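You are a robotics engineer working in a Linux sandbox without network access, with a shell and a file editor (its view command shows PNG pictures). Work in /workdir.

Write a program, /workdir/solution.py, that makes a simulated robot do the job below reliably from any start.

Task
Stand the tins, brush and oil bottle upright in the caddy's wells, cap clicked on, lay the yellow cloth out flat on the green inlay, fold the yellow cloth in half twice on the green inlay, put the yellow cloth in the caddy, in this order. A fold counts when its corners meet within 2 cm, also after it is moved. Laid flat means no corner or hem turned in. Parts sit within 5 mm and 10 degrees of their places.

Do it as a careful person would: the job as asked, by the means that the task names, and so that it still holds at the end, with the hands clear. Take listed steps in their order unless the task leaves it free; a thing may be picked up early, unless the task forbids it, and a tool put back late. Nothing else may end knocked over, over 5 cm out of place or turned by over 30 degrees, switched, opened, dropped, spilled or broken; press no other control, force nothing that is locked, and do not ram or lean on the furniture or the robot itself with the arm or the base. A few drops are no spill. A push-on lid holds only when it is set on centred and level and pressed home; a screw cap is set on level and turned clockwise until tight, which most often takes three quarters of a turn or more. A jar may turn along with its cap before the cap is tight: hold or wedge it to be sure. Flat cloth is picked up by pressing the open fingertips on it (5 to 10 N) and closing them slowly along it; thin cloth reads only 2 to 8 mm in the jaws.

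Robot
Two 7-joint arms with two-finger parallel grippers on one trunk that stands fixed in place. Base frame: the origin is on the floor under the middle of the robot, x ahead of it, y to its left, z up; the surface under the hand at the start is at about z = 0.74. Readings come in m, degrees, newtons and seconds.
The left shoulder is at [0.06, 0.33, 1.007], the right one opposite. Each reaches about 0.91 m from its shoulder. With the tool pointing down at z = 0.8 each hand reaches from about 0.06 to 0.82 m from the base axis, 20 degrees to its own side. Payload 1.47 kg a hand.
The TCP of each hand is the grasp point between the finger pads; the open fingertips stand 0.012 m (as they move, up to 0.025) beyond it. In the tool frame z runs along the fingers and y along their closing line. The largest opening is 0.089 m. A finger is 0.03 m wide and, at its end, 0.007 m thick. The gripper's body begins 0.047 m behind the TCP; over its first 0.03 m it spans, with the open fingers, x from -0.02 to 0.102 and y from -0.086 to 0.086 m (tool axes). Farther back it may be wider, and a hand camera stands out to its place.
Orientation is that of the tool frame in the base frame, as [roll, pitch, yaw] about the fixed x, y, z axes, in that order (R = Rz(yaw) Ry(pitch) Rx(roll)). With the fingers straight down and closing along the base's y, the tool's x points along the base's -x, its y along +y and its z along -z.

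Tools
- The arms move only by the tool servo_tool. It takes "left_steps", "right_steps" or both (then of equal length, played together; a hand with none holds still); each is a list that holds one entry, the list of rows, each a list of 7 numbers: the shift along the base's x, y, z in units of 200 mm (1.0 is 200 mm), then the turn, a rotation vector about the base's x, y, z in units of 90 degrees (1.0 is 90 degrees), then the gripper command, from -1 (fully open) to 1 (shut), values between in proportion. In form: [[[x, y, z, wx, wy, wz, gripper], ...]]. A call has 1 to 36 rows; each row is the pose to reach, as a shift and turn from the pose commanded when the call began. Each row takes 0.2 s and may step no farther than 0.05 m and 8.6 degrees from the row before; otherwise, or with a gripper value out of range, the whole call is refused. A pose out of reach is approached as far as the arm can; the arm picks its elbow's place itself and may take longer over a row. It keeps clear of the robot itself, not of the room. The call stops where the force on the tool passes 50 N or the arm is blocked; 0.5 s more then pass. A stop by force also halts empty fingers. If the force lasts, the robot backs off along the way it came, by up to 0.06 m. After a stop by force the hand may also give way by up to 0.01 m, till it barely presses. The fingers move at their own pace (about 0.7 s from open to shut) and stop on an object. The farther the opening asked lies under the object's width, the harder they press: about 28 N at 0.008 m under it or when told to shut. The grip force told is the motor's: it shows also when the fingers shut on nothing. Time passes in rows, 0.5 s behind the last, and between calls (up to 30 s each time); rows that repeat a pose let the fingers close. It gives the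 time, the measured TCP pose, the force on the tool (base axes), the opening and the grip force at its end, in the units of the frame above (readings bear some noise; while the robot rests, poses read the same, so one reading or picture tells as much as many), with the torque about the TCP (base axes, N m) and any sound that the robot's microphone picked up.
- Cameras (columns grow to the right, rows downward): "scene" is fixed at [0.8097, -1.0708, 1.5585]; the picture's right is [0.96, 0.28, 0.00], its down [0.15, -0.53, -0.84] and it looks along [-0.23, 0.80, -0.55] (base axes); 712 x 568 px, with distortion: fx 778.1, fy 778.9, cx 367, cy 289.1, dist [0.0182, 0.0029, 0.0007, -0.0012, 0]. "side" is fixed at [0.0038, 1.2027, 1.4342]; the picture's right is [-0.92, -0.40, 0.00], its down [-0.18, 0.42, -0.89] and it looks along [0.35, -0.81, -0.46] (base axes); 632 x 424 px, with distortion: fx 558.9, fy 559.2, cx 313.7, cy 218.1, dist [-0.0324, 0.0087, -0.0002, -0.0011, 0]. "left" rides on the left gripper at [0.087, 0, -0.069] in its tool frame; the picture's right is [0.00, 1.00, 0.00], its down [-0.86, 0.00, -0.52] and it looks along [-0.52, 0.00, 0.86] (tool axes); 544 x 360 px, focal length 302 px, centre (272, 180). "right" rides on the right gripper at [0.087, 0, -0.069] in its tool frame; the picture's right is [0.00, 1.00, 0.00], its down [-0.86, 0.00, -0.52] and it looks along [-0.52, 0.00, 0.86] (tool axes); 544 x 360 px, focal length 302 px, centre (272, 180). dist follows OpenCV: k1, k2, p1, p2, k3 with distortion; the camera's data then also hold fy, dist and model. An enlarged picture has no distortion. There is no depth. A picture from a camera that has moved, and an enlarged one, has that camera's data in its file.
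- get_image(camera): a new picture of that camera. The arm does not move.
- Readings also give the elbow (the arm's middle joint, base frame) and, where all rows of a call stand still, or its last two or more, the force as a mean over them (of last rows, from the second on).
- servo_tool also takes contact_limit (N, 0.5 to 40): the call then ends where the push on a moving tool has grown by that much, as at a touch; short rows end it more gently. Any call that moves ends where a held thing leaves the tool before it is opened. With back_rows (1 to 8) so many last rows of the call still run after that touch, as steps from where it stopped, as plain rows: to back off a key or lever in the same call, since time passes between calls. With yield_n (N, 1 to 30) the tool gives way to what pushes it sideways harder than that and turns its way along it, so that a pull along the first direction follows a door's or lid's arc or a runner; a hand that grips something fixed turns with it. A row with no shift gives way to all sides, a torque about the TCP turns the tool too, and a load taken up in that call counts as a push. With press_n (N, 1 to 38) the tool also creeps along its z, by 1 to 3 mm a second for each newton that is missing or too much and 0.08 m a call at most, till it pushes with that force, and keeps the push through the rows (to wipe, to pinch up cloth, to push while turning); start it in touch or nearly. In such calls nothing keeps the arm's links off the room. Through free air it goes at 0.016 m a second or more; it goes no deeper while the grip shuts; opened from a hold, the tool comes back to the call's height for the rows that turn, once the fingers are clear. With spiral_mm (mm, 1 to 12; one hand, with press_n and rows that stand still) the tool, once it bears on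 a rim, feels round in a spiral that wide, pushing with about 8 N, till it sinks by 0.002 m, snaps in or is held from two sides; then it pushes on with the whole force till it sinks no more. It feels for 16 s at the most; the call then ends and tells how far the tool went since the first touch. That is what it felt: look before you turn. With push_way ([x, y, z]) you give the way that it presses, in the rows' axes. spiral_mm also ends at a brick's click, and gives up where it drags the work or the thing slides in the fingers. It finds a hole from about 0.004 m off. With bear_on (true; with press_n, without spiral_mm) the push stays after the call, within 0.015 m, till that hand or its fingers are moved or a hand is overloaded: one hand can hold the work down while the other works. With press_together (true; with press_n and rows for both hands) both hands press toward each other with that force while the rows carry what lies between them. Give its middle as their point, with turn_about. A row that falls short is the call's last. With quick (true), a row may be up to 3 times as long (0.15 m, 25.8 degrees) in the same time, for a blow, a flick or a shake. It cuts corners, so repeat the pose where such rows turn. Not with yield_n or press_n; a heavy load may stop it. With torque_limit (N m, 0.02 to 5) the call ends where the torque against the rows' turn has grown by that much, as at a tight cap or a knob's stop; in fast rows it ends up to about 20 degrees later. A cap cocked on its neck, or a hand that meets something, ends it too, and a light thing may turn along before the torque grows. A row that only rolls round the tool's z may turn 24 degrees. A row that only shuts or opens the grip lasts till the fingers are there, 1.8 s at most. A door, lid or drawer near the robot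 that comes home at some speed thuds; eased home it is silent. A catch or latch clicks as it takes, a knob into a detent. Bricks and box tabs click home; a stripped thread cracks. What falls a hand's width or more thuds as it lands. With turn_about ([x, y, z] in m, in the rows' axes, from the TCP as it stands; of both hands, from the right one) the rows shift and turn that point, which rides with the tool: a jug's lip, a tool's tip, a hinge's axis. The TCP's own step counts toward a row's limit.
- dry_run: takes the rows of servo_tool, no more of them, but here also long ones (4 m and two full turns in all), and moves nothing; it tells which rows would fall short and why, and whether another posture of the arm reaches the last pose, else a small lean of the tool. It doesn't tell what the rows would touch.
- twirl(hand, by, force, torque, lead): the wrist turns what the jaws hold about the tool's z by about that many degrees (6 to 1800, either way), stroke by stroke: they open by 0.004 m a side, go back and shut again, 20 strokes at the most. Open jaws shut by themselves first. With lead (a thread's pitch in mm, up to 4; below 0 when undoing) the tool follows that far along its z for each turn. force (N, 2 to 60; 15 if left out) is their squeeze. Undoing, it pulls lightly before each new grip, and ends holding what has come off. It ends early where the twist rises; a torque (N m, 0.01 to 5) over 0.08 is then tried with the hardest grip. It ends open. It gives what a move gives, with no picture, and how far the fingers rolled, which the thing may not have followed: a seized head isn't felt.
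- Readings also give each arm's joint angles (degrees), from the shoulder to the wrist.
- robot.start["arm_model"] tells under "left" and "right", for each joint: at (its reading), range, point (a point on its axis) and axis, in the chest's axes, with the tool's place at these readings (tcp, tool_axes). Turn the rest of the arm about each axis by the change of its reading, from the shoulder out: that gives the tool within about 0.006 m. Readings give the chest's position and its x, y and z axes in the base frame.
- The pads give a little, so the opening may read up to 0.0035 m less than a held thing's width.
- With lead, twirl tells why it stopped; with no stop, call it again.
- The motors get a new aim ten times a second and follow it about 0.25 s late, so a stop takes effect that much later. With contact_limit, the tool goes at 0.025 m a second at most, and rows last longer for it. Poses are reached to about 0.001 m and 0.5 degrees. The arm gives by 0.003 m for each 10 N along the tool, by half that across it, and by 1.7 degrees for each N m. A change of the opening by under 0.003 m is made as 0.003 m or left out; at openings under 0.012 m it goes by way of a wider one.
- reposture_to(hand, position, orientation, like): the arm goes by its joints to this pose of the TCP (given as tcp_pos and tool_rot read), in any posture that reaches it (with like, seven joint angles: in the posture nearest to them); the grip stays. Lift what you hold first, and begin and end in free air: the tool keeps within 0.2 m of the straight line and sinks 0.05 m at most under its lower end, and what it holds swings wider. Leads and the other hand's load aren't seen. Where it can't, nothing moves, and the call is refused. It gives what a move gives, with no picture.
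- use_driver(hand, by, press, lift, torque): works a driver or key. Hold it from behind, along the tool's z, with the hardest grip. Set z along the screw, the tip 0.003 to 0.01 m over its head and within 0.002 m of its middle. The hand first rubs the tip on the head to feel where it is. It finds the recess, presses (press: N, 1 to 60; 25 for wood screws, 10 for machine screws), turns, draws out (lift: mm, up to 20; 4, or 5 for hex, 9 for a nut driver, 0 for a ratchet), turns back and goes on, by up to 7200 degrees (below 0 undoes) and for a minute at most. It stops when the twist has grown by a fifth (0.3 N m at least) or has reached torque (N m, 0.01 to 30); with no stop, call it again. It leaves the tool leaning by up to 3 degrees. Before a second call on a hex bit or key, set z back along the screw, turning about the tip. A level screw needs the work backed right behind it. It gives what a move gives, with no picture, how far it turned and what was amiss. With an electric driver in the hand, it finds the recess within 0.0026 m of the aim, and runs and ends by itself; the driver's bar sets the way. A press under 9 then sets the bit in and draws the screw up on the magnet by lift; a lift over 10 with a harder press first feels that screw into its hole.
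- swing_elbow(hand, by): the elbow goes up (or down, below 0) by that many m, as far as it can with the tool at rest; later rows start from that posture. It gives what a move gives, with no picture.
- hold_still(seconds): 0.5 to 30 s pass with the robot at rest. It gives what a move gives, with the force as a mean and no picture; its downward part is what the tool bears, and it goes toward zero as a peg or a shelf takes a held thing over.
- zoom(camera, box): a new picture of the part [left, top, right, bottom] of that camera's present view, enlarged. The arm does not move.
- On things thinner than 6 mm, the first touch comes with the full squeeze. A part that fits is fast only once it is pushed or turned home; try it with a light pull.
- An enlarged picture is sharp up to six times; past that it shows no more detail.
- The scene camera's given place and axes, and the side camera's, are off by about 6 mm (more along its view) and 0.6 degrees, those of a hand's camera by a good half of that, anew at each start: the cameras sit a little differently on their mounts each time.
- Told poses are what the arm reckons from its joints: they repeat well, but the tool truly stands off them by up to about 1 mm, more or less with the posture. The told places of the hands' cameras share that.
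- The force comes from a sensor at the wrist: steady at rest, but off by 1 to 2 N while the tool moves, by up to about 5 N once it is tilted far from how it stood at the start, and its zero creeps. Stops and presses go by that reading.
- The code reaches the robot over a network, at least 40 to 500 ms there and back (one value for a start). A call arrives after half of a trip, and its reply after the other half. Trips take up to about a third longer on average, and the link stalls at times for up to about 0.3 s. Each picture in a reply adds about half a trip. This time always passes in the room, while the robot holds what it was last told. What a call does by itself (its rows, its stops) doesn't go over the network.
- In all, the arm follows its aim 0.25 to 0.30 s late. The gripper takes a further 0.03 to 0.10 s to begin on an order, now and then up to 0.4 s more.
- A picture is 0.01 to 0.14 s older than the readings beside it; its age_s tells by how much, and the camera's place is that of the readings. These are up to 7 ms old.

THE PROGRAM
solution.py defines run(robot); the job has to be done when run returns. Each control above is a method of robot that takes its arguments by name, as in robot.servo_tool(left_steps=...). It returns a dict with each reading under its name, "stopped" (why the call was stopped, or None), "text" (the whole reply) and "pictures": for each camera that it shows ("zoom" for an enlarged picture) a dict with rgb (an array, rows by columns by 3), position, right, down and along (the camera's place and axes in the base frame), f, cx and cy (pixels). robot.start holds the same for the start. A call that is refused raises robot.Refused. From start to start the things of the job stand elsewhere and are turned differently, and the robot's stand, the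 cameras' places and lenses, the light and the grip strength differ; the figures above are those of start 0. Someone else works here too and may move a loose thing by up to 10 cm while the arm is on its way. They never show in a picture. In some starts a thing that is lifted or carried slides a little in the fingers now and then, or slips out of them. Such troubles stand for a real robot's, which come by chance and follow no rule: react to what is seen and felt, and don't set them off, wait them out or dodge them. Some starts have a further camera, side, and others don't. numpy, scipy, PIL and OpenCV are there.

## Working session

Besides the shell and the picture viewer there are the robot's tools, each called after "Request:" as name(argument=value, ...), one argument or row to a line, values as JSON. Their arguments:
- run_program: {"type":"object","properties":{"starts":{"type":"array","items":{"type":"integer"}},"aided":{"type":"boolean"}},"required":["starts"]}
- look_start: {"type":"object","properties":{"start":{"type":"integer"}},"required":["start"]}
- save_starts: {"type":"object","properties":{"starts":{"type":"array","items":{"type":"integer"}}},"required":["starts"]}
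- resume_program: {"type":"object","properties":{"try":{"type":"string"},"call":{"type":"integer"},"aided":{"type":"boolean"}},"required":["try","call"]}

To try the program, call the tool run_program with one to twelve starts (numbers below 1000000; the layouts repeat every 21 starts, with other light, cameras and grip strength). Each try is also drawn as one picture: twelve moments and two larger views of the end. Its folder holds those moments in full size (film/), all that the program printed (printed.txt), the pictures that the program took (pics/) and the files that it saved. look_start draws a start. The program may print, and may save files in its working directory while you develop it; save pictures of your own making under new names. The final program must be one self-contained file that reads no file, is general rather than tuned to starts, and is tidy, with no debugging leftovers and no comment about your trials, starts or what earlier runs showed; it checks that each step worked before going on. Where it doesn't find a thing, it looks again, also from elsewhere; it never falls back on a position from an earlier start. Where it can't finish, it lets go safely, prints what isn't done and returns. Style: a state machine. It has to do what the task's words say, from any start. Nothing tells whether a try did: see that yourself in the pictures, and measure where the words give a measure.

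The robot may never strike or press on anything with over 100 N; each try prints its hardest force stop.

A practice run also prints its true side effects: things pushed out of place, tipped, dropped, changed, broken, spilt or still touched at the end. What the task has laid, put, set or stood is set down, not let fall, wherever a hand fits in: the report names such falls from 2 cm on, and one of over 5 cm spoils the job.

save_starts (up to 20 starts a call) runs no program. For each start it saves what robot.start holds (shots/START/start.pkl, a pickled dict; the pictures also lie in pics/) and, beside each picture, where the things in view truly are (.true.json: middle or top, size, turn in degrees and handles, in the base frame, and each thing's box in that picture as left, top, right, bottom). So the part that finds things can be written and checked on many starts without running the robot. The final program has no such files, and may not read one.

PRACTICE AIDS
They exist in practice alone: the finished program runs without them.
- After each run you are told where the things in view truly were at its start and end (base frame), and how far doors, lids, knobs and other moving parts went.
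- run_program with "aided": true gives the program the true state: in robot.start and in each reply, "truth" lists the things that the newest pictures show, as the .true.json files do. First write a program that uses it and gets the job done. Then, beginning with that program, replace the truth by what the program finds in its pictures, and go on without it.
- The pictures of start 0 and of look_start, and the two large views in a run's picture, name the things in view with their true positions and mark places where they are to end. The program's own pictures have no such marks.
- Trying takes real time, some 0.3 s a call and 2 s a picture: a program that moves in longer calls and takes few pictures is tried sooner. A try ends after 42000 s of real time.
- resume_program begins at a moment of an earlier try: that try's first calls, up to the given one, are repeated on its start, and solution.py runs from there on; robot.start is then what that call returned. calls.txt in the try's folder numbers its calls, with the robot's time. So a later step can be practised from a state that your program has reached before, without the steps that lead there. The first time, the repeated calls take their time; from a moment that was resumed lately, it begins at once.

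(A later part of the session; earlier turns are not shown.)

```bash
cd /workdir; wc -l src/*; cat dev/final.sh; cat dev/mk.sh; cat dev/full.py; cat src/90_job.py
```

```text
   350 src/10_motion.py
   209 src/20_camera.py
    80 src/30_edges.py
   158 src/40_shapes.py
   151 src/50_room.py
   115 src/55_scout.py
   120 src/60_grips.py
   272 src/65_stower.py
   199 src/70_cloth.py
   279 src/75_pincher.py
   372 src/80_folder.py
   238 src/90_job.py
  2543 total
#!/bin/bash
cd /workdir; cat src/*.py | grep -v '#DBG' > /tmp/final.py; python3 -c "import ast;ast.parse(open('/tmp/final.py').read())"
#!/bin/bash
cd /workdir; cat src/*.py dev/debug.py "$@" > solution.py; python3 -c "import ast;ast.parse(open('solution.py').read())"
Job.PATIENCE=4000
def run(robot):
    truth0(robot); J=Job(robot); J.run(); print('rounds',J.rounds,int(time.monotonic()-J.began))


# ----------------------------------------------------------------------------
# The job, as a state machine: each state does one step, checks it and names the next state
# ----------------------------------------------------------------------------

class Job:
    SETBACKS, CLOTH_SETBACKS, TAKES, ROUNDS = 14, 40, 16, 80
    PATIENCE = 38000
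    SLANTS = ((0, -15, -30), (-15, -30, 0), (15, 0, -30))
    MISFIT = {1: 0.016, 2: 0.015}

    def __init__(self, robot):
        self.arms, self.room = Arms(robot), Room()
        self.scout = Scout(self.arms, Eyes(self.arms), self.room)
        self.stower, self.folder = Stower(self.scout), Folder(self.scout)
        self.setbacks, self.takes, self.tries = (collections.Counter() for _ in range(3))
        self.part = self.held = self.sheet = None
        self.clicked = self.was_flat = self.done = False
        self.folds = self.rounds = 0
        self.unflat = []
        self.began = time.monotonic()

    def run(self):
        state = self.get_ready
        while state:
            log('=====', state.__name__, self.part and self.part.name, _N[0])  #DBG
            self.tries[state] += 1
            try:
                state = state()
            except (Trouble, ValueError) as trouble:
                state = self.recover(state, trouble)

    def recover(self, state, trouble):
        """Empties the hands and takes the job up again by looking, unless this step has failed too often."""
        print(f"Setback: {trouble}")
        log('TROUBLE', trouble)  #DBG
        self.setbacks.update((self.part, state))
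        try:
            for hand in HANDS:
                self.arms.unlock(hand)
            if self.stower.holds():
                self.stower.put_back()
            elif self.stower.route:
                self.stower.let_go()
            elif self.folder.inlay:
                self.folder.bring_back()
            self.arms.part()
        except Trouble as more:
            print(f"Setback: {more}")
        if self.setbacks[self.part] > (self.SETBACKS if self.part else self.CLOTH_SETBACKS):
            return self.finish
        if self.room.caddy is None:
            return self.get_ready
        if self.part:
            return self.search_part
        return self.look_at_cloth if self.folder.inlay else self.find_inlay

    def get_ready(self):
        self.scout.travel({"left": Scout.PARKED["left"], "right": viewing((0.5, -0.27, self.room.table), 0.48, 90)})
        self.scout.measure_caddy()
        return self.next_part

    # The tins, the brush, the bottle and its cap

    def next_part(self):
        self.part = next((shape for shape in PARTS if shape not in self.room.stowed), None)
        if self.part is None:
            return self.find_inlay
        return self.locate_part if self.part in self.room.places else self.search_part

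    def search_part(self):
        self.stower.survey(self.part)
        return self.locate_part

    def locate_part(self):
        if not self.stower.locate(self.part, self.SLANTS[self.setbacks[self.part] % 3]):
            raise Trouble(f"the {self.part.name} or a thing near it is not where it was seen")
        (centre, axis), goal = self.room.places[self.part], self.room.goal(self.part)
        return self.check_part if norm(centre - goal[0]) < 0.004 and axis[2] > 0.98 else self.take_part

    def take_part(self):
        self.takes[self.part] += 1
        if self.takes[self.part] > self.TAKES:
            return self.finish
        if not self.stower.plan(self.part):
            return self.free_part
        self.held = self.stower.pick(self.part)
        return self.carry_part

    def free_part(self):
        self.stower.nudge(self.part)
        return self.search_part

    def carry_part(self):
        self.stower.carry(self.part)
        self.held = self.stower.regard_held(self.part, self.held)
        return self.put_part

    def put_part(self):
        goal = self.stower.route.goal
        self.stower.put(self.part, self.held, goal)
        return self.locate_part if self.room.caddy.over_tray(goal[0]) else self.check_part

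    def check_part(self):
        if not self.stower.is_home(self.part):
            self.scout.measure_caddy()
            if not self.stower.is_home(self.part, (-25, 20)):
                raise Trouble(f"the {self.part.name} does not stand in its place")
        if self.part is CAP and not self.clicked:
            return self.click_cap
        self.room.stowed.append(self.part)
        return self.next_part

    def click_cap(self):
        self.clicked = self.stower.press_cap()
        if not self.clicked:
            raise Trouble("the cap was not heard to click")
        return self.check_part

    # The cloth

    def find_inlay(self):
        self.scout.park("right")
        self.scout.calibrate_left()
        self.folder.find_inlay()
        return self.look_at_cloth

    def look_at_cloth(self):
        """Checks the last step on the cloth, and goes back as far as is needed if it did not work."""
        sheet = self.sheet = self.folder.look()
        while self.folds and sheet.misfit(self.folds) > self.MISFIT[self.folds]:
            self.folds -= 1
        if self.rounds > self.ROUNDS:
            return self.finish
        if self.folds == 1 and self.tries[self.fold_cloth_again] > 2 or self.tries[self.stow_cloth] > 5:
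            self.folds = 0
        if self.folds == 2 and self.room.caddy.over_tray(at(sheet.middle, 0)):
            return self.check_cloth
        if self.folds == 2:
            return self.stow_cloth if self.tries[self.press_cloth] else self.press_cloth
        return self.fold_cloth_again if self.folds == 1 else self.judge_cloth

    def judge_cloth(self):
        """What the unfolded cloth needs to lie flat and square on the inlay."""
        sheet, overhang = self.sheet, self.folder.inlay.overhang(self.sheet.border)
        laid_out = sheet.area > 0.96 * LONG * SHORT and sheet.length() > sheet.width()
        if not self.tries[self.settle_cloth] and (overhang[0] > 0.018 or laid_out and overhang.max() > 0.002):
            return self.settle_cloth
        self.was_flat &= sheet.area > 0.85 * LONG * SHORT
        if laid_out and overhang.max() < 0.008:
            creased = self.folder.creased
            if sheet.flat:
                self.was_flat, self.unflat = True, []
            prepared = creased["far"] or self.setbacks[self.crease_cloth] > 5
            if prepared and self.was_flat and sheet.foldable and self.tries[self.fold_cloth] < 4:
                return self.square_cloth if abs(sheet.skew) > 0.003 and self.tries[self.square_cloth] < 2 else self.fold_cloth
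            if not creased["near"] and max(sheet.shortfalls()[2:4]) < 0.008 and self.tries[self.crease_cloth] < 2:
                return self.crease_cloth
        return self.spread_cloth

    def spread_cloth(self):
        """Lays the cloth out anew: by two corners, by a hem that keeps standing up,
        or by one corner where it lies doubled or gets no more open."""
        if time.monotonic() - self.began > self.PATIENCE:
            return self.finish
        self.rounds += 1
        self.tries.clear()
        self.unflat.append(self.sheet)
        areas = [sheet.area / (LONG * SHORT) for sheet in self.unflat]
        stuck = len(areas) > 3 and np.ptp(areas[-3:]) < 0.04 and areas[-1] < 0.92
        if stuck or self.sheet.doubled or len(areas) > 10:
            self.unflat = []
            self.folder.shake_out(self.sheet)
        elif sum(sheet.hemmed for sheet in self.unflat[-4:]) == 4 and areas[-1] > areas[-2]:
            self.unflat = []
            self.folder.unhem(self.sheet)
        else:
            self.folder.spread(self.sheet)
        return self.look_at_cloth

    def settle_cloth(self):
        self.folder.settle(self.sheet)
        return self.look_at_cloth

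    def crease_cloth(self):
        self.folder.crease(self.sheet)
        return self.look_at_cloth

    def square_cloth(self):
        self.folder.square(self.sheet)
        return self.look_at_cloth

    def pinch_force(self, state):
        """A light press, under which the layers stay together; a firmer one each time that it has not held."""
        self.rounds += self.tries[state] > 1
        return min(3 + 1.5 * self.tries[state], 10)

    def fold_cloth(self):
        self.folds = 1
        self.folder.fold_first(self.sheet, self.pinch_force(self.fold_cloth) + 1)
        return self.look_at_cloth

    def fold_cloth_again(self):
        self.folds = 2
        self.folder.fold_second(self.sheet, self.pinch_force(self.fold_cloth_again))
        return self.look_at_cloth

    def press_cloth(self):
        self.folder.press_corners(self.sheet)
        return self.look_at_cloth

    def stow_cloth(self):
        self.scout.park("left")
        if not self.scout.caddy_stands(self.folder.view_tray()):
            self.scout.measure_caddy()
            return self.look_at_cloth
        taken = self.folder.stow(self.sheet, self.pinch_force(self.stow_cloth) + 0.5)
        return self.check_cloth if taken else self.look_at_cloth

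    def check_cloth(self):
        sheet = self.folder.in_tray()
        self.done = sheet is not None and sheet.misfit(2, 0.01) < 0.0125
        self.folds = 0
        return self.finish if self.done else self.look_at_cloth

    def finish(self):
        """Clears the hands and tells what is left undone."""
        with contextlib.suppress(Trouble):
            self.scout.park(*HANDS)
        undone = [f"the {shape.name} is not in its place" for shape in PARTS if shape not in self.room.stowed]
        undone += ["the cloth is not folded and in the caddy"] * (not self.done)
        print("Not done: " + "; ".join(undone) + "." if undone else "The job is done.")


def run(robot):
    truth0(robot)  #DBG
    Job(robot).run()
```

```bash
cd /workdir; cat src/80_folder.py
```

```text
# ----------------------------------------------------------------------------
# Spreading, squaring and folding the cloth, and putting it away
# ----------------------------------------------------------------------------

class Folder(Pincher):
    OFFS = (0, 15, -15, 30, -30, 45, -45, 60, -60, 75, -75)
    HIGH = 0.44
    RETAKES = ((-0.003, 0.044, 0), (0.003, 0.05, 2), (0.0, 0.056, -1), (0.0, 0.038, 3.5))
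    ASLANT = ((0.09, -0.09, 0.47), (0.07, -0.1, 0.4), (0.17, -0.02, 0.19), (0.28, 0.07, 0.05), (0.32, 0.1, 0.02))

    def __init__(self, scout):
        super().__init__(scout)
        self.missed = []
        self.crosswise = False
        self.creased = {"near": False, "far": False}
        self.curls = {1: 0.0, -1: 0.0}
        self.top = 1

    # Spreading

    @staticmethod
    def corner_pinch(corner, toward):
        """A pinch in a corner that closes square to its side that leads toward another corner."""
        inward = unit(corner.sides.sum(0))
        along, other = sorted(corner.sides, key=lambda side: -side @ unit(toward - corner.tip))
        if corner.sharp > 0.4 and abs(along @ other) < 0.35:
            return Pinch(corner.tip + 0.016 * along + 0.0105 * other, azimuth(across(along)), 0.043)
        return Pinch(corner.tip + 0.022 * inward, azimuth(inward), 0.046)

    def corner_pairs(self, sheet, wanted):
        """Corners for the left and the right hand, best those near the wanted points,
        else the cloth's own that end a whole short side: [(score, a, b)]."""
        options = []
        corners = [c for c in sheet.corners if c.tip[0] > self.inlay.near - 0.02]
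        for a, b in itertools.permutations(corners, 2):
            span, line = norm(a.tip - b.tip), unit(a.tip - b.tip)
            if span > 0.12 and abs(wrap(90 - azimuth(line))) < 115:
                between = b.tip + np.linspace(0.15, 0.85, 8)[:, None] * span * line
                edge = ramp(np.mean([sheet.off_outline(p) for p in between]), 0.018, 0.008) * max(a.sharp, b.sharp)
                ahead = ramp(-(sheet.middle - a.tip) @ across(line), 0.0, 0.05) * ramp(line[1], 0.3, 0.8)
                whole = max(4 * ramp(abs(span - SHORT + 0.002), 0.02, 0.01), 2.5 * ramp(abs(span - LONG), 0.02, 0.01),
                            1.5 * ramp(abs(span - 0.285), 0.07, 0.035))
                score = (1.5 * (a.sharp + b.sharp) + 5 * min(span, 0.3) + edge * (1.5 + 1.2 * ahead + whole)
                         - 2 * (span > LONG + 0.025) - 4 * (self.crosswise and span > 0.35)
                         - sum(0.8 for p in self.missed for c in (a, b) if norm(p - c.tip) < 0.04)
                         + sum(6 for p in wanted for c in (a, b) if norm(p - c.tip) < 0.04))
                options.append((score, a, b))
        return sorted(options, key=lambda o: -o[0])

    def take_corners(self, sheet, xy, wanted):
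        """Pinches the cloth at the best two corners that can be reached and lifted; None if it isn't held."""
        pairs, options = self.corner_pairs(sheet, wanted), []
        for score, a, b in pairs[:30]:
            if len(options) < 8:
                pinches = {"left": self.corner_pinch(a, b.tip), "right": self.corner_pinch(b, a.tip)}
                options += [(score - 0.4 * cost, hold, a, b) for cost, hold in self.holds_for(pinches, xy, self.HIGH, self.OFFS)]
        for score, hold, a, b in sorted(options, key=lambda o: -o[0]):
            if self.approach(hold.poses, hold.lifting(xy, self.HIGH)):
                log('   choose', round(score, 2), round(pairs[0][0], 2), round(hold.line), [(c.tip.round(3).tolist(), round(c.sharp, 2)) for c in (a, b)])  #DBG
                self.missed += [a.tip, b.tip]
                if self.pinch(hold.poses, 6):
                    return hold
                self.missed = self.missed[:-2] + [c.tip for h, c in zip(HANDS, (a, b)) if not self.holds(h)]
                self.set_down()
                return None
        self.fetch(sheet)
        return None

    def fetch(self, sheet):
        """Draws the cloth toward the near middle of the lane with one hand, so that other corners come in reach."""
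        inlay = self.inlay
        goal = np.array([inlay.near + 0.15, inlay.middle(SHORT)])
        inner = sheet.border[::25] + 0.03 * np.array([unit(sheet.middle - p) for p in sheet.border[::25]])
        spots = [p for p in inner if p[0] > inlay.near + 0.01 and all(norm(p - other) > 0.04 for other in self.missed)]
        by = goal - sheet.middle if norm(goal - sheet.middle) > 0.05 else np.array([0.1, 0.0])
        for spot, hand in itertools.product(sorted(spots, key=lambda p: -p @ by)[:12], HANDS):
            for _, q in self.stances(hand, Pinch(spot, azimuth(by), 0.05), 0, self.OFFS)[:1]:
                end = np.maximum(spot + by, (inlay.near + 0.04, inlay.right + 0.04))
                there = {hand: by_tip(hand, at(end, self.room.table + 0.06), q[3], q[4:6])}
                self.scout.park(*HANDS)
                if self.approach({hand: q}, [there]):
                    self.missed.append(spot)
                    if self.pinch({hand: q}, 8, lift=0.05):
                        self.carry([there], step=0.03)
                    return self.set_down([hand])
        raise Trouble("no part of the cloth can be reached")

    def drape(self, hold, y, low, end):
        """Lowers the hanging cloth before the table's edge and draws it along the line y onto the inlay,
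        as far as x = end or until nothing trails."""
        near = self.inlay.near
        limit = near + 0.2
        while limit < near + LONG + 0.03 and self.wrists_clear(hold.at((limit + 0.005, y), 0.003)):
            limit += 0.005
        before, last = near - 0.06, min(near + LONG - 0.012, limit - 0.03)
        end = min(end, last)
        log('   DRAPE', round(end - near, 3), round(limit - near, 3))  #DBG
        self.carry([hold.at((before, y), self.HIGH)] + [hold.at((before, y), low)] * 3)
        self.carry([hold.at((before + share * (end - before), y), height)
                    for share, height in ((0.35, 0.6 * low), (0.75, 0.045), (0.95, 0.025))], step=0.03)
        while end < last and self.trails():
            end = min(end + 0.06, last)
            self.carry([hold.at((end - 0.015, y), 0.025)], step=0.02)
        self.carry([self.lowered(hold.at((end, y), 0.0), 0.004)], step=0.02)
        logcloth2(self, 'laid')  #DBG
        self.let_go(HANDS, self.room.table + 0.003, (min(0.04, limit - end), 0))
        self.missed = []

    def spread(self, sheet, wanted=()):
        """Lifts the cloth by two corners, pulls it taut and lays it out."""
        arms, inlay = self.arms, self.inlay
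        aloft = np.array([inlay.near + 0.06, inlay.middle(SHORT)])
        hold = self.take_corners(sheet, aloft, wanted)
        if hold is None:
            return
        creased, self.creased = self.creased, dict.fromkeys(self.creased, False)
        turned_over = (sheet.middle - hold.middle) @ heading(hold.line - 90) > 0.05
        self.carry(hold.lifting(aloft, self.HIGH))
        arms.move({h: [moved(arms.pose(h), (0, SIDE[h] * max(0.02, 0.48 - hold.span) / 2, 0))] for h in HANDS},
                  step=0.02, contact_limit=3)
        hold = Hold({h: arms.pose(h) for h in HANDS}, self.room.table)
        log('   TAUT', round(hold.span, 4), arms.force('left'), arms.force('right'))  #DBG
        by_its_end = sheet.nearly_open and abs(hold.span - 0.265) < 0.035
        low, length = (0.3, LONG) if by_its_end else (0.16, 0.23)
        ends = ("far", "near") if turned_over else ("near", "far")
        self.creased = {end: by_its_end and creased[was] for end, was in zip(("near", "far"), ends)}
        y = inlay.middle(min(hold.span, LONG - 0.03) + 0.025)
        self.crosswise, hold.span = hold.span > 0.34, min(hold.span - 0.005, 0.33)
        hold.straighten((inlay.near + 0.1, y), 0.1)
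        self.carry([hold.at((aloft[0], y), self.HIGH)])
        self.drape(hold, y, low, inlay.near + length)

    def unhem(self, sheet):
        """Spreads the cloth by the long side whose hem stands up; pinched and pulled taut, that is bent back."""
        aside = (1 - self.flatter_side(sheet, 0.3, {1: 0.0, -1: 0.0})) / 2
        self.spread(sheet, [sheet.point(0, aside), sheet.point(1, aside)])

    def peel(self, hand, q):
        """Pinches lightly, anew if need be, until the jaws have the top layer alone; failing that, more layers."""
        for opening, force, thickest in ((0.03, 4, 0.003), (0.027, 4, 0.003), (0.034, 3, 0.003), (0.04, 7, 0.02)):
            if self.pinch({hand: moved(q, opening=opening)}, force, lift=0.012) and self.arms.width(hand) < thickest:
                return True
            self.arms.shift(hand, opening=0.03)
        return False

    def shake_out(self, sheet):
        """Lifts the cloth by the top layer at one corner, so that its folds fall open, and lays it out aslant.
        As only one hand has it, it stays over the table."""
        inlay, table = self.inlay, self.room.table
        y = inlay.middle(SHORT)
        self.scout.park(*HANDS)
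        self.crosswise = False
        self.creased = dict.fromkeys(self.creased, False)
        for corner in sorted(sheet.corners, key=lambda c: norm(c.tip - (inlay.near, inlay.right))
                             + sum(norm(p - c.tip) < 0.04 for p in self.missed)):
            inward = unit(corner.sides.sum(0))
            pinch = Pinch(corner.tip + 0.038 * inward, azimuth(inward), 0.04)
            for hand in sorted(HANDS, key=lambda h: -SIDE[h] * y) * int(pinch.point[0] > inlay.near):
                tips = [at(pinch.point, table + 0.2)] + [(inlay.near + ahead, y + SIDE[hand] * aside, table + height)
                                                        for ahead, aside, height in self.ASLANT]
                for _, q in self.stances(hand, pinch, 0, self.OFFS)[:2]:
                    way = [{hand: by_tip(hand, np.array(tip), q[3])} for tip in tips]
                    if self.approach({hand: q}, way):
                        self.missed.append(corner.tip)
                        if self.peel(hand, q):
                            self.carry(way[:2])
                            self.carry(way[2:] + [self.lowered(way[-1], 0.004)], step=0.03)
                            self.let_go([hand], table + 0.003, 0.025 * unit((1, SIDE[hand])))
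                            self.missed = []
                        return
        self.fetch(sheet)

    # Shifting it with the fingertips

    def touch(self, spots, ways, force):
        """Presses the shut fingertips on the cloth at spots from which they can slide on by ways, both given by hand.
        Returns the reading that stands for the force, or None if they cannot get there."""
        table, ends = self.room.table, {}
        for h, spot in spots.items():
            out = outward(h, spot)
            ends[h] = resting(h, by_tip(h, at(spot + ways[h], table), out + wrap(azimuth(ways[h]) - out, 180)), table)
        poses = {h: moved(q, at(-ways[h], 0)) for h, q in ends.items()}
        return self.press(poses, force) if self.wrists_clear(ends) and self.approach(poses, [ends]) else None

    def slide(self, ways, reading):
        """Slides the pressing fingertips by ways and lifts them."""
        arms = self.arms
        arms.move({h: [moved(arms.pose(h), at(way, 0))] * 3 for h, way in ways.items()},
                  step=max(0.002, *(norm(way) / 10 for way in ways.values())), press_n=reading, push_way=DOWN)
        arms.move({h: [moved(arms.pose(h), 0.04 * UP)] for h in ways})

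    def draw(self, choices, ways, force):
        """Draws the cloth by ways with the fingertips, at the first choice of spots that they can get to."""
        for spots in choices:
            reading = self.touch(spots, ways, force)
            if reading:
                return self.slide(ways, reading)

    def settle(self, sheet):
        """Draws the cloth by its far end till all of it is on the inlay."""
        near, right, left = self.inlay.overhang(sheet.border)
        ends = {h: sheet.border[np.argmax(sheet.border @ (1, SIDE[h]))] for h in HANDS}
        by = np.array([0.07 if near > 0.018 else max(near + 0.008, 0.004), max(right + 0.006, 0) - max(left + 0.006, 0)])
        log('   SETTLE', by.round(4))  #DBG
        self.draw([{h: end + inset * unit(sheet.middle - end) for h, end in ends.items()} for inset in np.arange(0.035, 0.13, 0.015)],
                  {h: by for h in HANDS}, 6)

    def square(self, sheet):
        """Pulls the shorter diagonal of the flat cloth out, so that its corners stand square."""
        choices = [{h: sheet.point(far if SIDE[h] * sheet.skew < 0 else 0.08, 0.5 + 0.42 * SIDE[h]) for h in HANDS}
                   for far in (0.92, 0.88, 0.84)]
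        pull = unit(choices[0]["left"] - choices[0]["right"]) * (0.0055 + abs(sheet.skew) / 1.1)
        log('   SQUARE', round(sheet.skew * 1000, 1))  #DBG
        self.draw(choices, {h: SIDE[h] * pull / 2 for h in HANDS}, 7)

    # Folding

    @staticmethod
    def line_pinches(left, right):
        way = azimuth(across(left - right))
        return {"left": Pinch(left, way, 0.044), "right": Pinch(right, way, 0.044)}

    def crease(self, sheet):
        """Creases the near half of the flat cloth along its middle, and draws it flat again. Once the cloth is
        turned over and folded, this half lies under the other, out of the fingers' reach, and bends where it was creased."""
        near_end, middle = sheet.point(0, 0.5), sheet.point(0.5, 0.5)
        line = unit(middle - near_end)
        points = (near_end + 0.018 * line, middle - 0.04 * line)
        options = [option for order in (1, -1) for option in self.holds_for(self.line_pinches(*points[::order]), np.mean(points, 0), 0.02)]
        for _, hold in sorted(options, key=lambda o: o[0]):
            if self.approach(hold.poses):
                reading = self.nip(hold.poses, 5.5)
                self.creased["near"] = all(map(self.holds, HANDS))
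                logcloth2(self, 'creased')  #DBG
                return self.unpinch(hold.poses, reading)
        raise Trouble("the line to be creased cannot be reached")

    def take_line(self, left, right, force, xy, height, open_end=None):
        """Pinches up the cloth at two points and lifts it to over xy, so that it hangs in halves from the line
        through them; None if it isn't held. Where it lies doubled, with an open end at one hand, both layers have
        to be squeezed: the pinch is made anew while the jaws have one alone, or a pleat props them apart."""
        aside = unit(across(left - right))

        def single():
            return open_end and min(map(self.arms.width, HANDS)) < 0.0029

        for _, hold in self.holds_for(self.line_pinches(left, right), xy, height):
            if self.approach(hold.poses, hold.lifting(xy, height)):
                log('   FOLD line', round(hold.line, 1), hold.middle.round(4), round(hold.span, 4))  #DBG
                poses, reading = hold.poses, self.nip(hold.poses, force)
                for shift, opening, more in self.RETAKES:
                    if single() or open_end and shift and self.arms.width(open_end) > 0.0068:
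                        self.unpinch(poses, reading)
                        logcloth2(self, 'unpinched')  #DBG
                        poses = {h: moved(q, at(shift * aside, 0), opening=opening) for h, q in hold.poses.items()}
                        reading = self.nip(poses, force + more)
                if single():
                    return self.unpinch(poses, reading)
                if not self.lift(HANDS, 0.015):
                    return self.set_down()
                logcloth2(self, 'pinched')  #DBG
                self.carry([hold.at(hold.middle, height, hold.line)] + hold.lifting(xy, height)[1:], step=0.025)
                return hold
        raise Trouble("the line to be folded along cannot be reached")

    def fold_first(self, sheet, force):
        """Folds the cloth across its length and draws it over the table's edge onto the inlay, the fold ahead."""
        near, y = self.inlay.near, self.inlay.middle(SHORT)
        left, right = (sheet.point(0, aside) + unit(sheet.point(1, aside) - sheet.point(0, aside))
                       * ((LONG + sheet.length(aside)) / 4 + 0.002) for aside in (1, 0))
        inset = 0.018 * unit(left - right)
        self.curls = {-1: sheet.off_outline(sheet.quad[0]), 1: sheet.off_outline(sheet.quad[1])}
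        hold = self.take_line(left - inset, right + inset, force, np.array([near - 0.06, y]), 0.214)
        if hold:
            self.carry([hold.at((near - 0.06, y), 0.124)] * 3, step=0.025)
            way = [hold.at((near + x, y), height) for x, height in ((0.037, 0.074), (0.164, 0.025), (0.214, 0.015))]
            self.carry(way + [self.lowered(way[-1], 0.008)], step=0.02)
            self.let_go(HANDS, self.room.table + 0.012, (0.02, 0))

    def flatter_side(self, sheet, ahead, curls):
        """The side (1 left, -1 right) where the cloth's border stands up less, at a share of the way ahead.
        Seen from over the other side, it seems to lie the farther out, the higher it stands.
        Corners that were seen to be curled count against their side."""
        level, aside, widths = self.room.table + 0.002, unit(sheet.point(ahead, 1) - sheet.point(ahead, 0)), {}
        self.scout.park("right")
        for side in (1, -1):
            view = self.scout.view_of("left", at(sheet.point(ahead, 0.5 - 0.45 * side), level), 0.37, (0, -8, 12), (0,))
            seen = view and Sheet.find([view], sheet.plan, level)
            keep('side', [bare(view)] if view else [], (self.inlay.near, self.inlay.right))  #DBG
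            if seen:
                abreast = np.abs((seen.border - sheet.point(ahead, 0.5)) @ across(aside)) < 0.03
                widths[side] = np.ptp(seen.border[abreast] @ aside)
        log('   SIDES', {side: round(1000 * w, 1) for side, w in widths.items()})  #DBG
        return min(curls, key=lambda side: 1.2 * curls[side] + (widths[side] if len(widths) == 2 else 0))

    def fold_second(self, sheet, force):
        """Folds the cloth across its width in the same way, with the flatter corners on top.
        The fold is left round, to be taken by later."""
        near, y = self.inlay.near, self.inlay.right + 0.23
        self.top = self.flatter_side(sheet, 0, self.curls)
        far_end, near_end = sheet.point(1, 0.5), sheet.point(0, 0.5)
        line = unit(far_end - near_end)
        points = (far_end - 0.04 * line, near_end + 0.018 * line)[::self.top]
        hold = self.take_line(*points, force, np.array([near - 0.01, y]), 0.16, HANDS[self.top > 0])
        if hold:
            for height in (0.16, 0.05):
                self.carry([hold.at((near - 0.09, y), height, back=15)] * 2, step=0.025)
            way = [hold.at((near + x, y), height, back=15) for x, height in ((0.01, 0.036), (0.094, 0.025), (0.145, 0.02))]
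            self.carry(way + [self.lowered(way[-1], 0.008)], step=0.02)
            logcloth2(self, 'laid')  #DBG
            self.let_go(HANDS, self.room.table + 0.01)

    def press_corners(self, sheet):
        """Presses down the four corners of the twice folded cloth."""
        hand = "right" if self.top > 0 else "left"
        corner = sheet.point(0, (1 + SIDE[hand]) / 2)
        inward = unit(unit(sheet.point(1, (1 + SIDE[hand]) / 2) - corner) + unit(sheet.point(0, 0.5) - corner))
        self.scout.park(*(h for h in HANDS if h != hand))
        self.draw([{hand: corner + 0.02 * inward}], {hand: -1e-4 * inward}, 6)

    # Putting it away

    def view_tray(self):
        view = self.scout.view_of("right", self.room.caddy.tray(), 0.36)
        if view is None:
            raise Trouble("the right hand cannot look into the tray")
        return view

    def towing(self, start, way):
        """The way from a point into the tray for a cloth that trails toward `way`: [(tip, turn of the cloth)]."""
        caddy = self.room.caddy
        gate, end, inward = caddy.point(0, 0.15)[:2], caddy.point(0, -0.028)[:2], heading(caddy.yaw - 90)
        a, b, c, d = start, start - 0.07 * way, gate - 0.65 * norm(gate - start) * inward, gate
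        t = np.linspace(0, 1, 21)[1:, None]
        path = np.vstack([(1 - t) ** 3 * a + 3 * t * (1 - t) ** 2 * b + 3 * t ** 2 * (1 - t) * c + t ** 3 * d,
                          np.linspace(gate, end, 13)[1:]])
        found, trail = [], way
        for last, point in zip([start, *path], path):
            trail = unit(last + 0.07 * trail - point)
            height = np.interp((end - point) @ inward, (0, 0.004, 0.028, 0.09, 0.18, 0.25), (0.016, 0.025, 0.06, 0.07, 0.06, 0.025))
            found.append((at(point, self.room.table + height), wrap(azimuth(trail) - azimuth(way))))
        return found

    def stow(self, sheet, force):
        """Takes the folded cloth by the middle of its last fold and tows it over the caddy's side into the tray.
        Tells whether it was taken."""
        spine, way = sheet.spine
        pinch = Pinch(spine + 0.0125 * way, azimuth(way), 0.045)
        path = self.towing(spine + 0.035 * way, way)
        for _, q in self.stances("right", pinch, path[-1][1])[:6]:
            stations = [{"right": by_tip("right", tip, q[3] + turn, (1 - k / len(path)) * q[4:6])} for k, (tip, turn) in enumerate(path)]
            if self.approach({"right": q}, stations[2::3] + stations[-1:]):
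                if not self.scoop("right", q, way, force):
                    self.set_down(["right"])
                    return False
                logcloth2(self, 'laid')  #DBG
                self.carry(stations, step=0.02)
                logcloth2(self, 'laid')  #DBG
                self.let_go(["right"], self.room.caddy.tray()[2] + 0.01)
                return True
        raise Trouble("the folded cloth cannot be reached")

    def in_tray(self):
        """The cloth as it is seen in the caddy, if all of it lies in the tray."""
        caddy, view = self.room.caddy, self.view_tray()
        plan = Plan(caddy.top[:2] - 0.25, caddy.top[:2] + 0.3, 0.001)
        sheet = Sheet.find([view], plan, caddy.tray()[2] + 0.004)
        logsheet(self, sheet, [view], 'tray')  #DBG
        inner = sheet and sheet.middle + 0.95 * (sheet.border - sheet.middle)
        return sheet if sheet and sheet.whole and all(caddy.over_tray(at(p, 0)) for p in inner[::10]) else None
```

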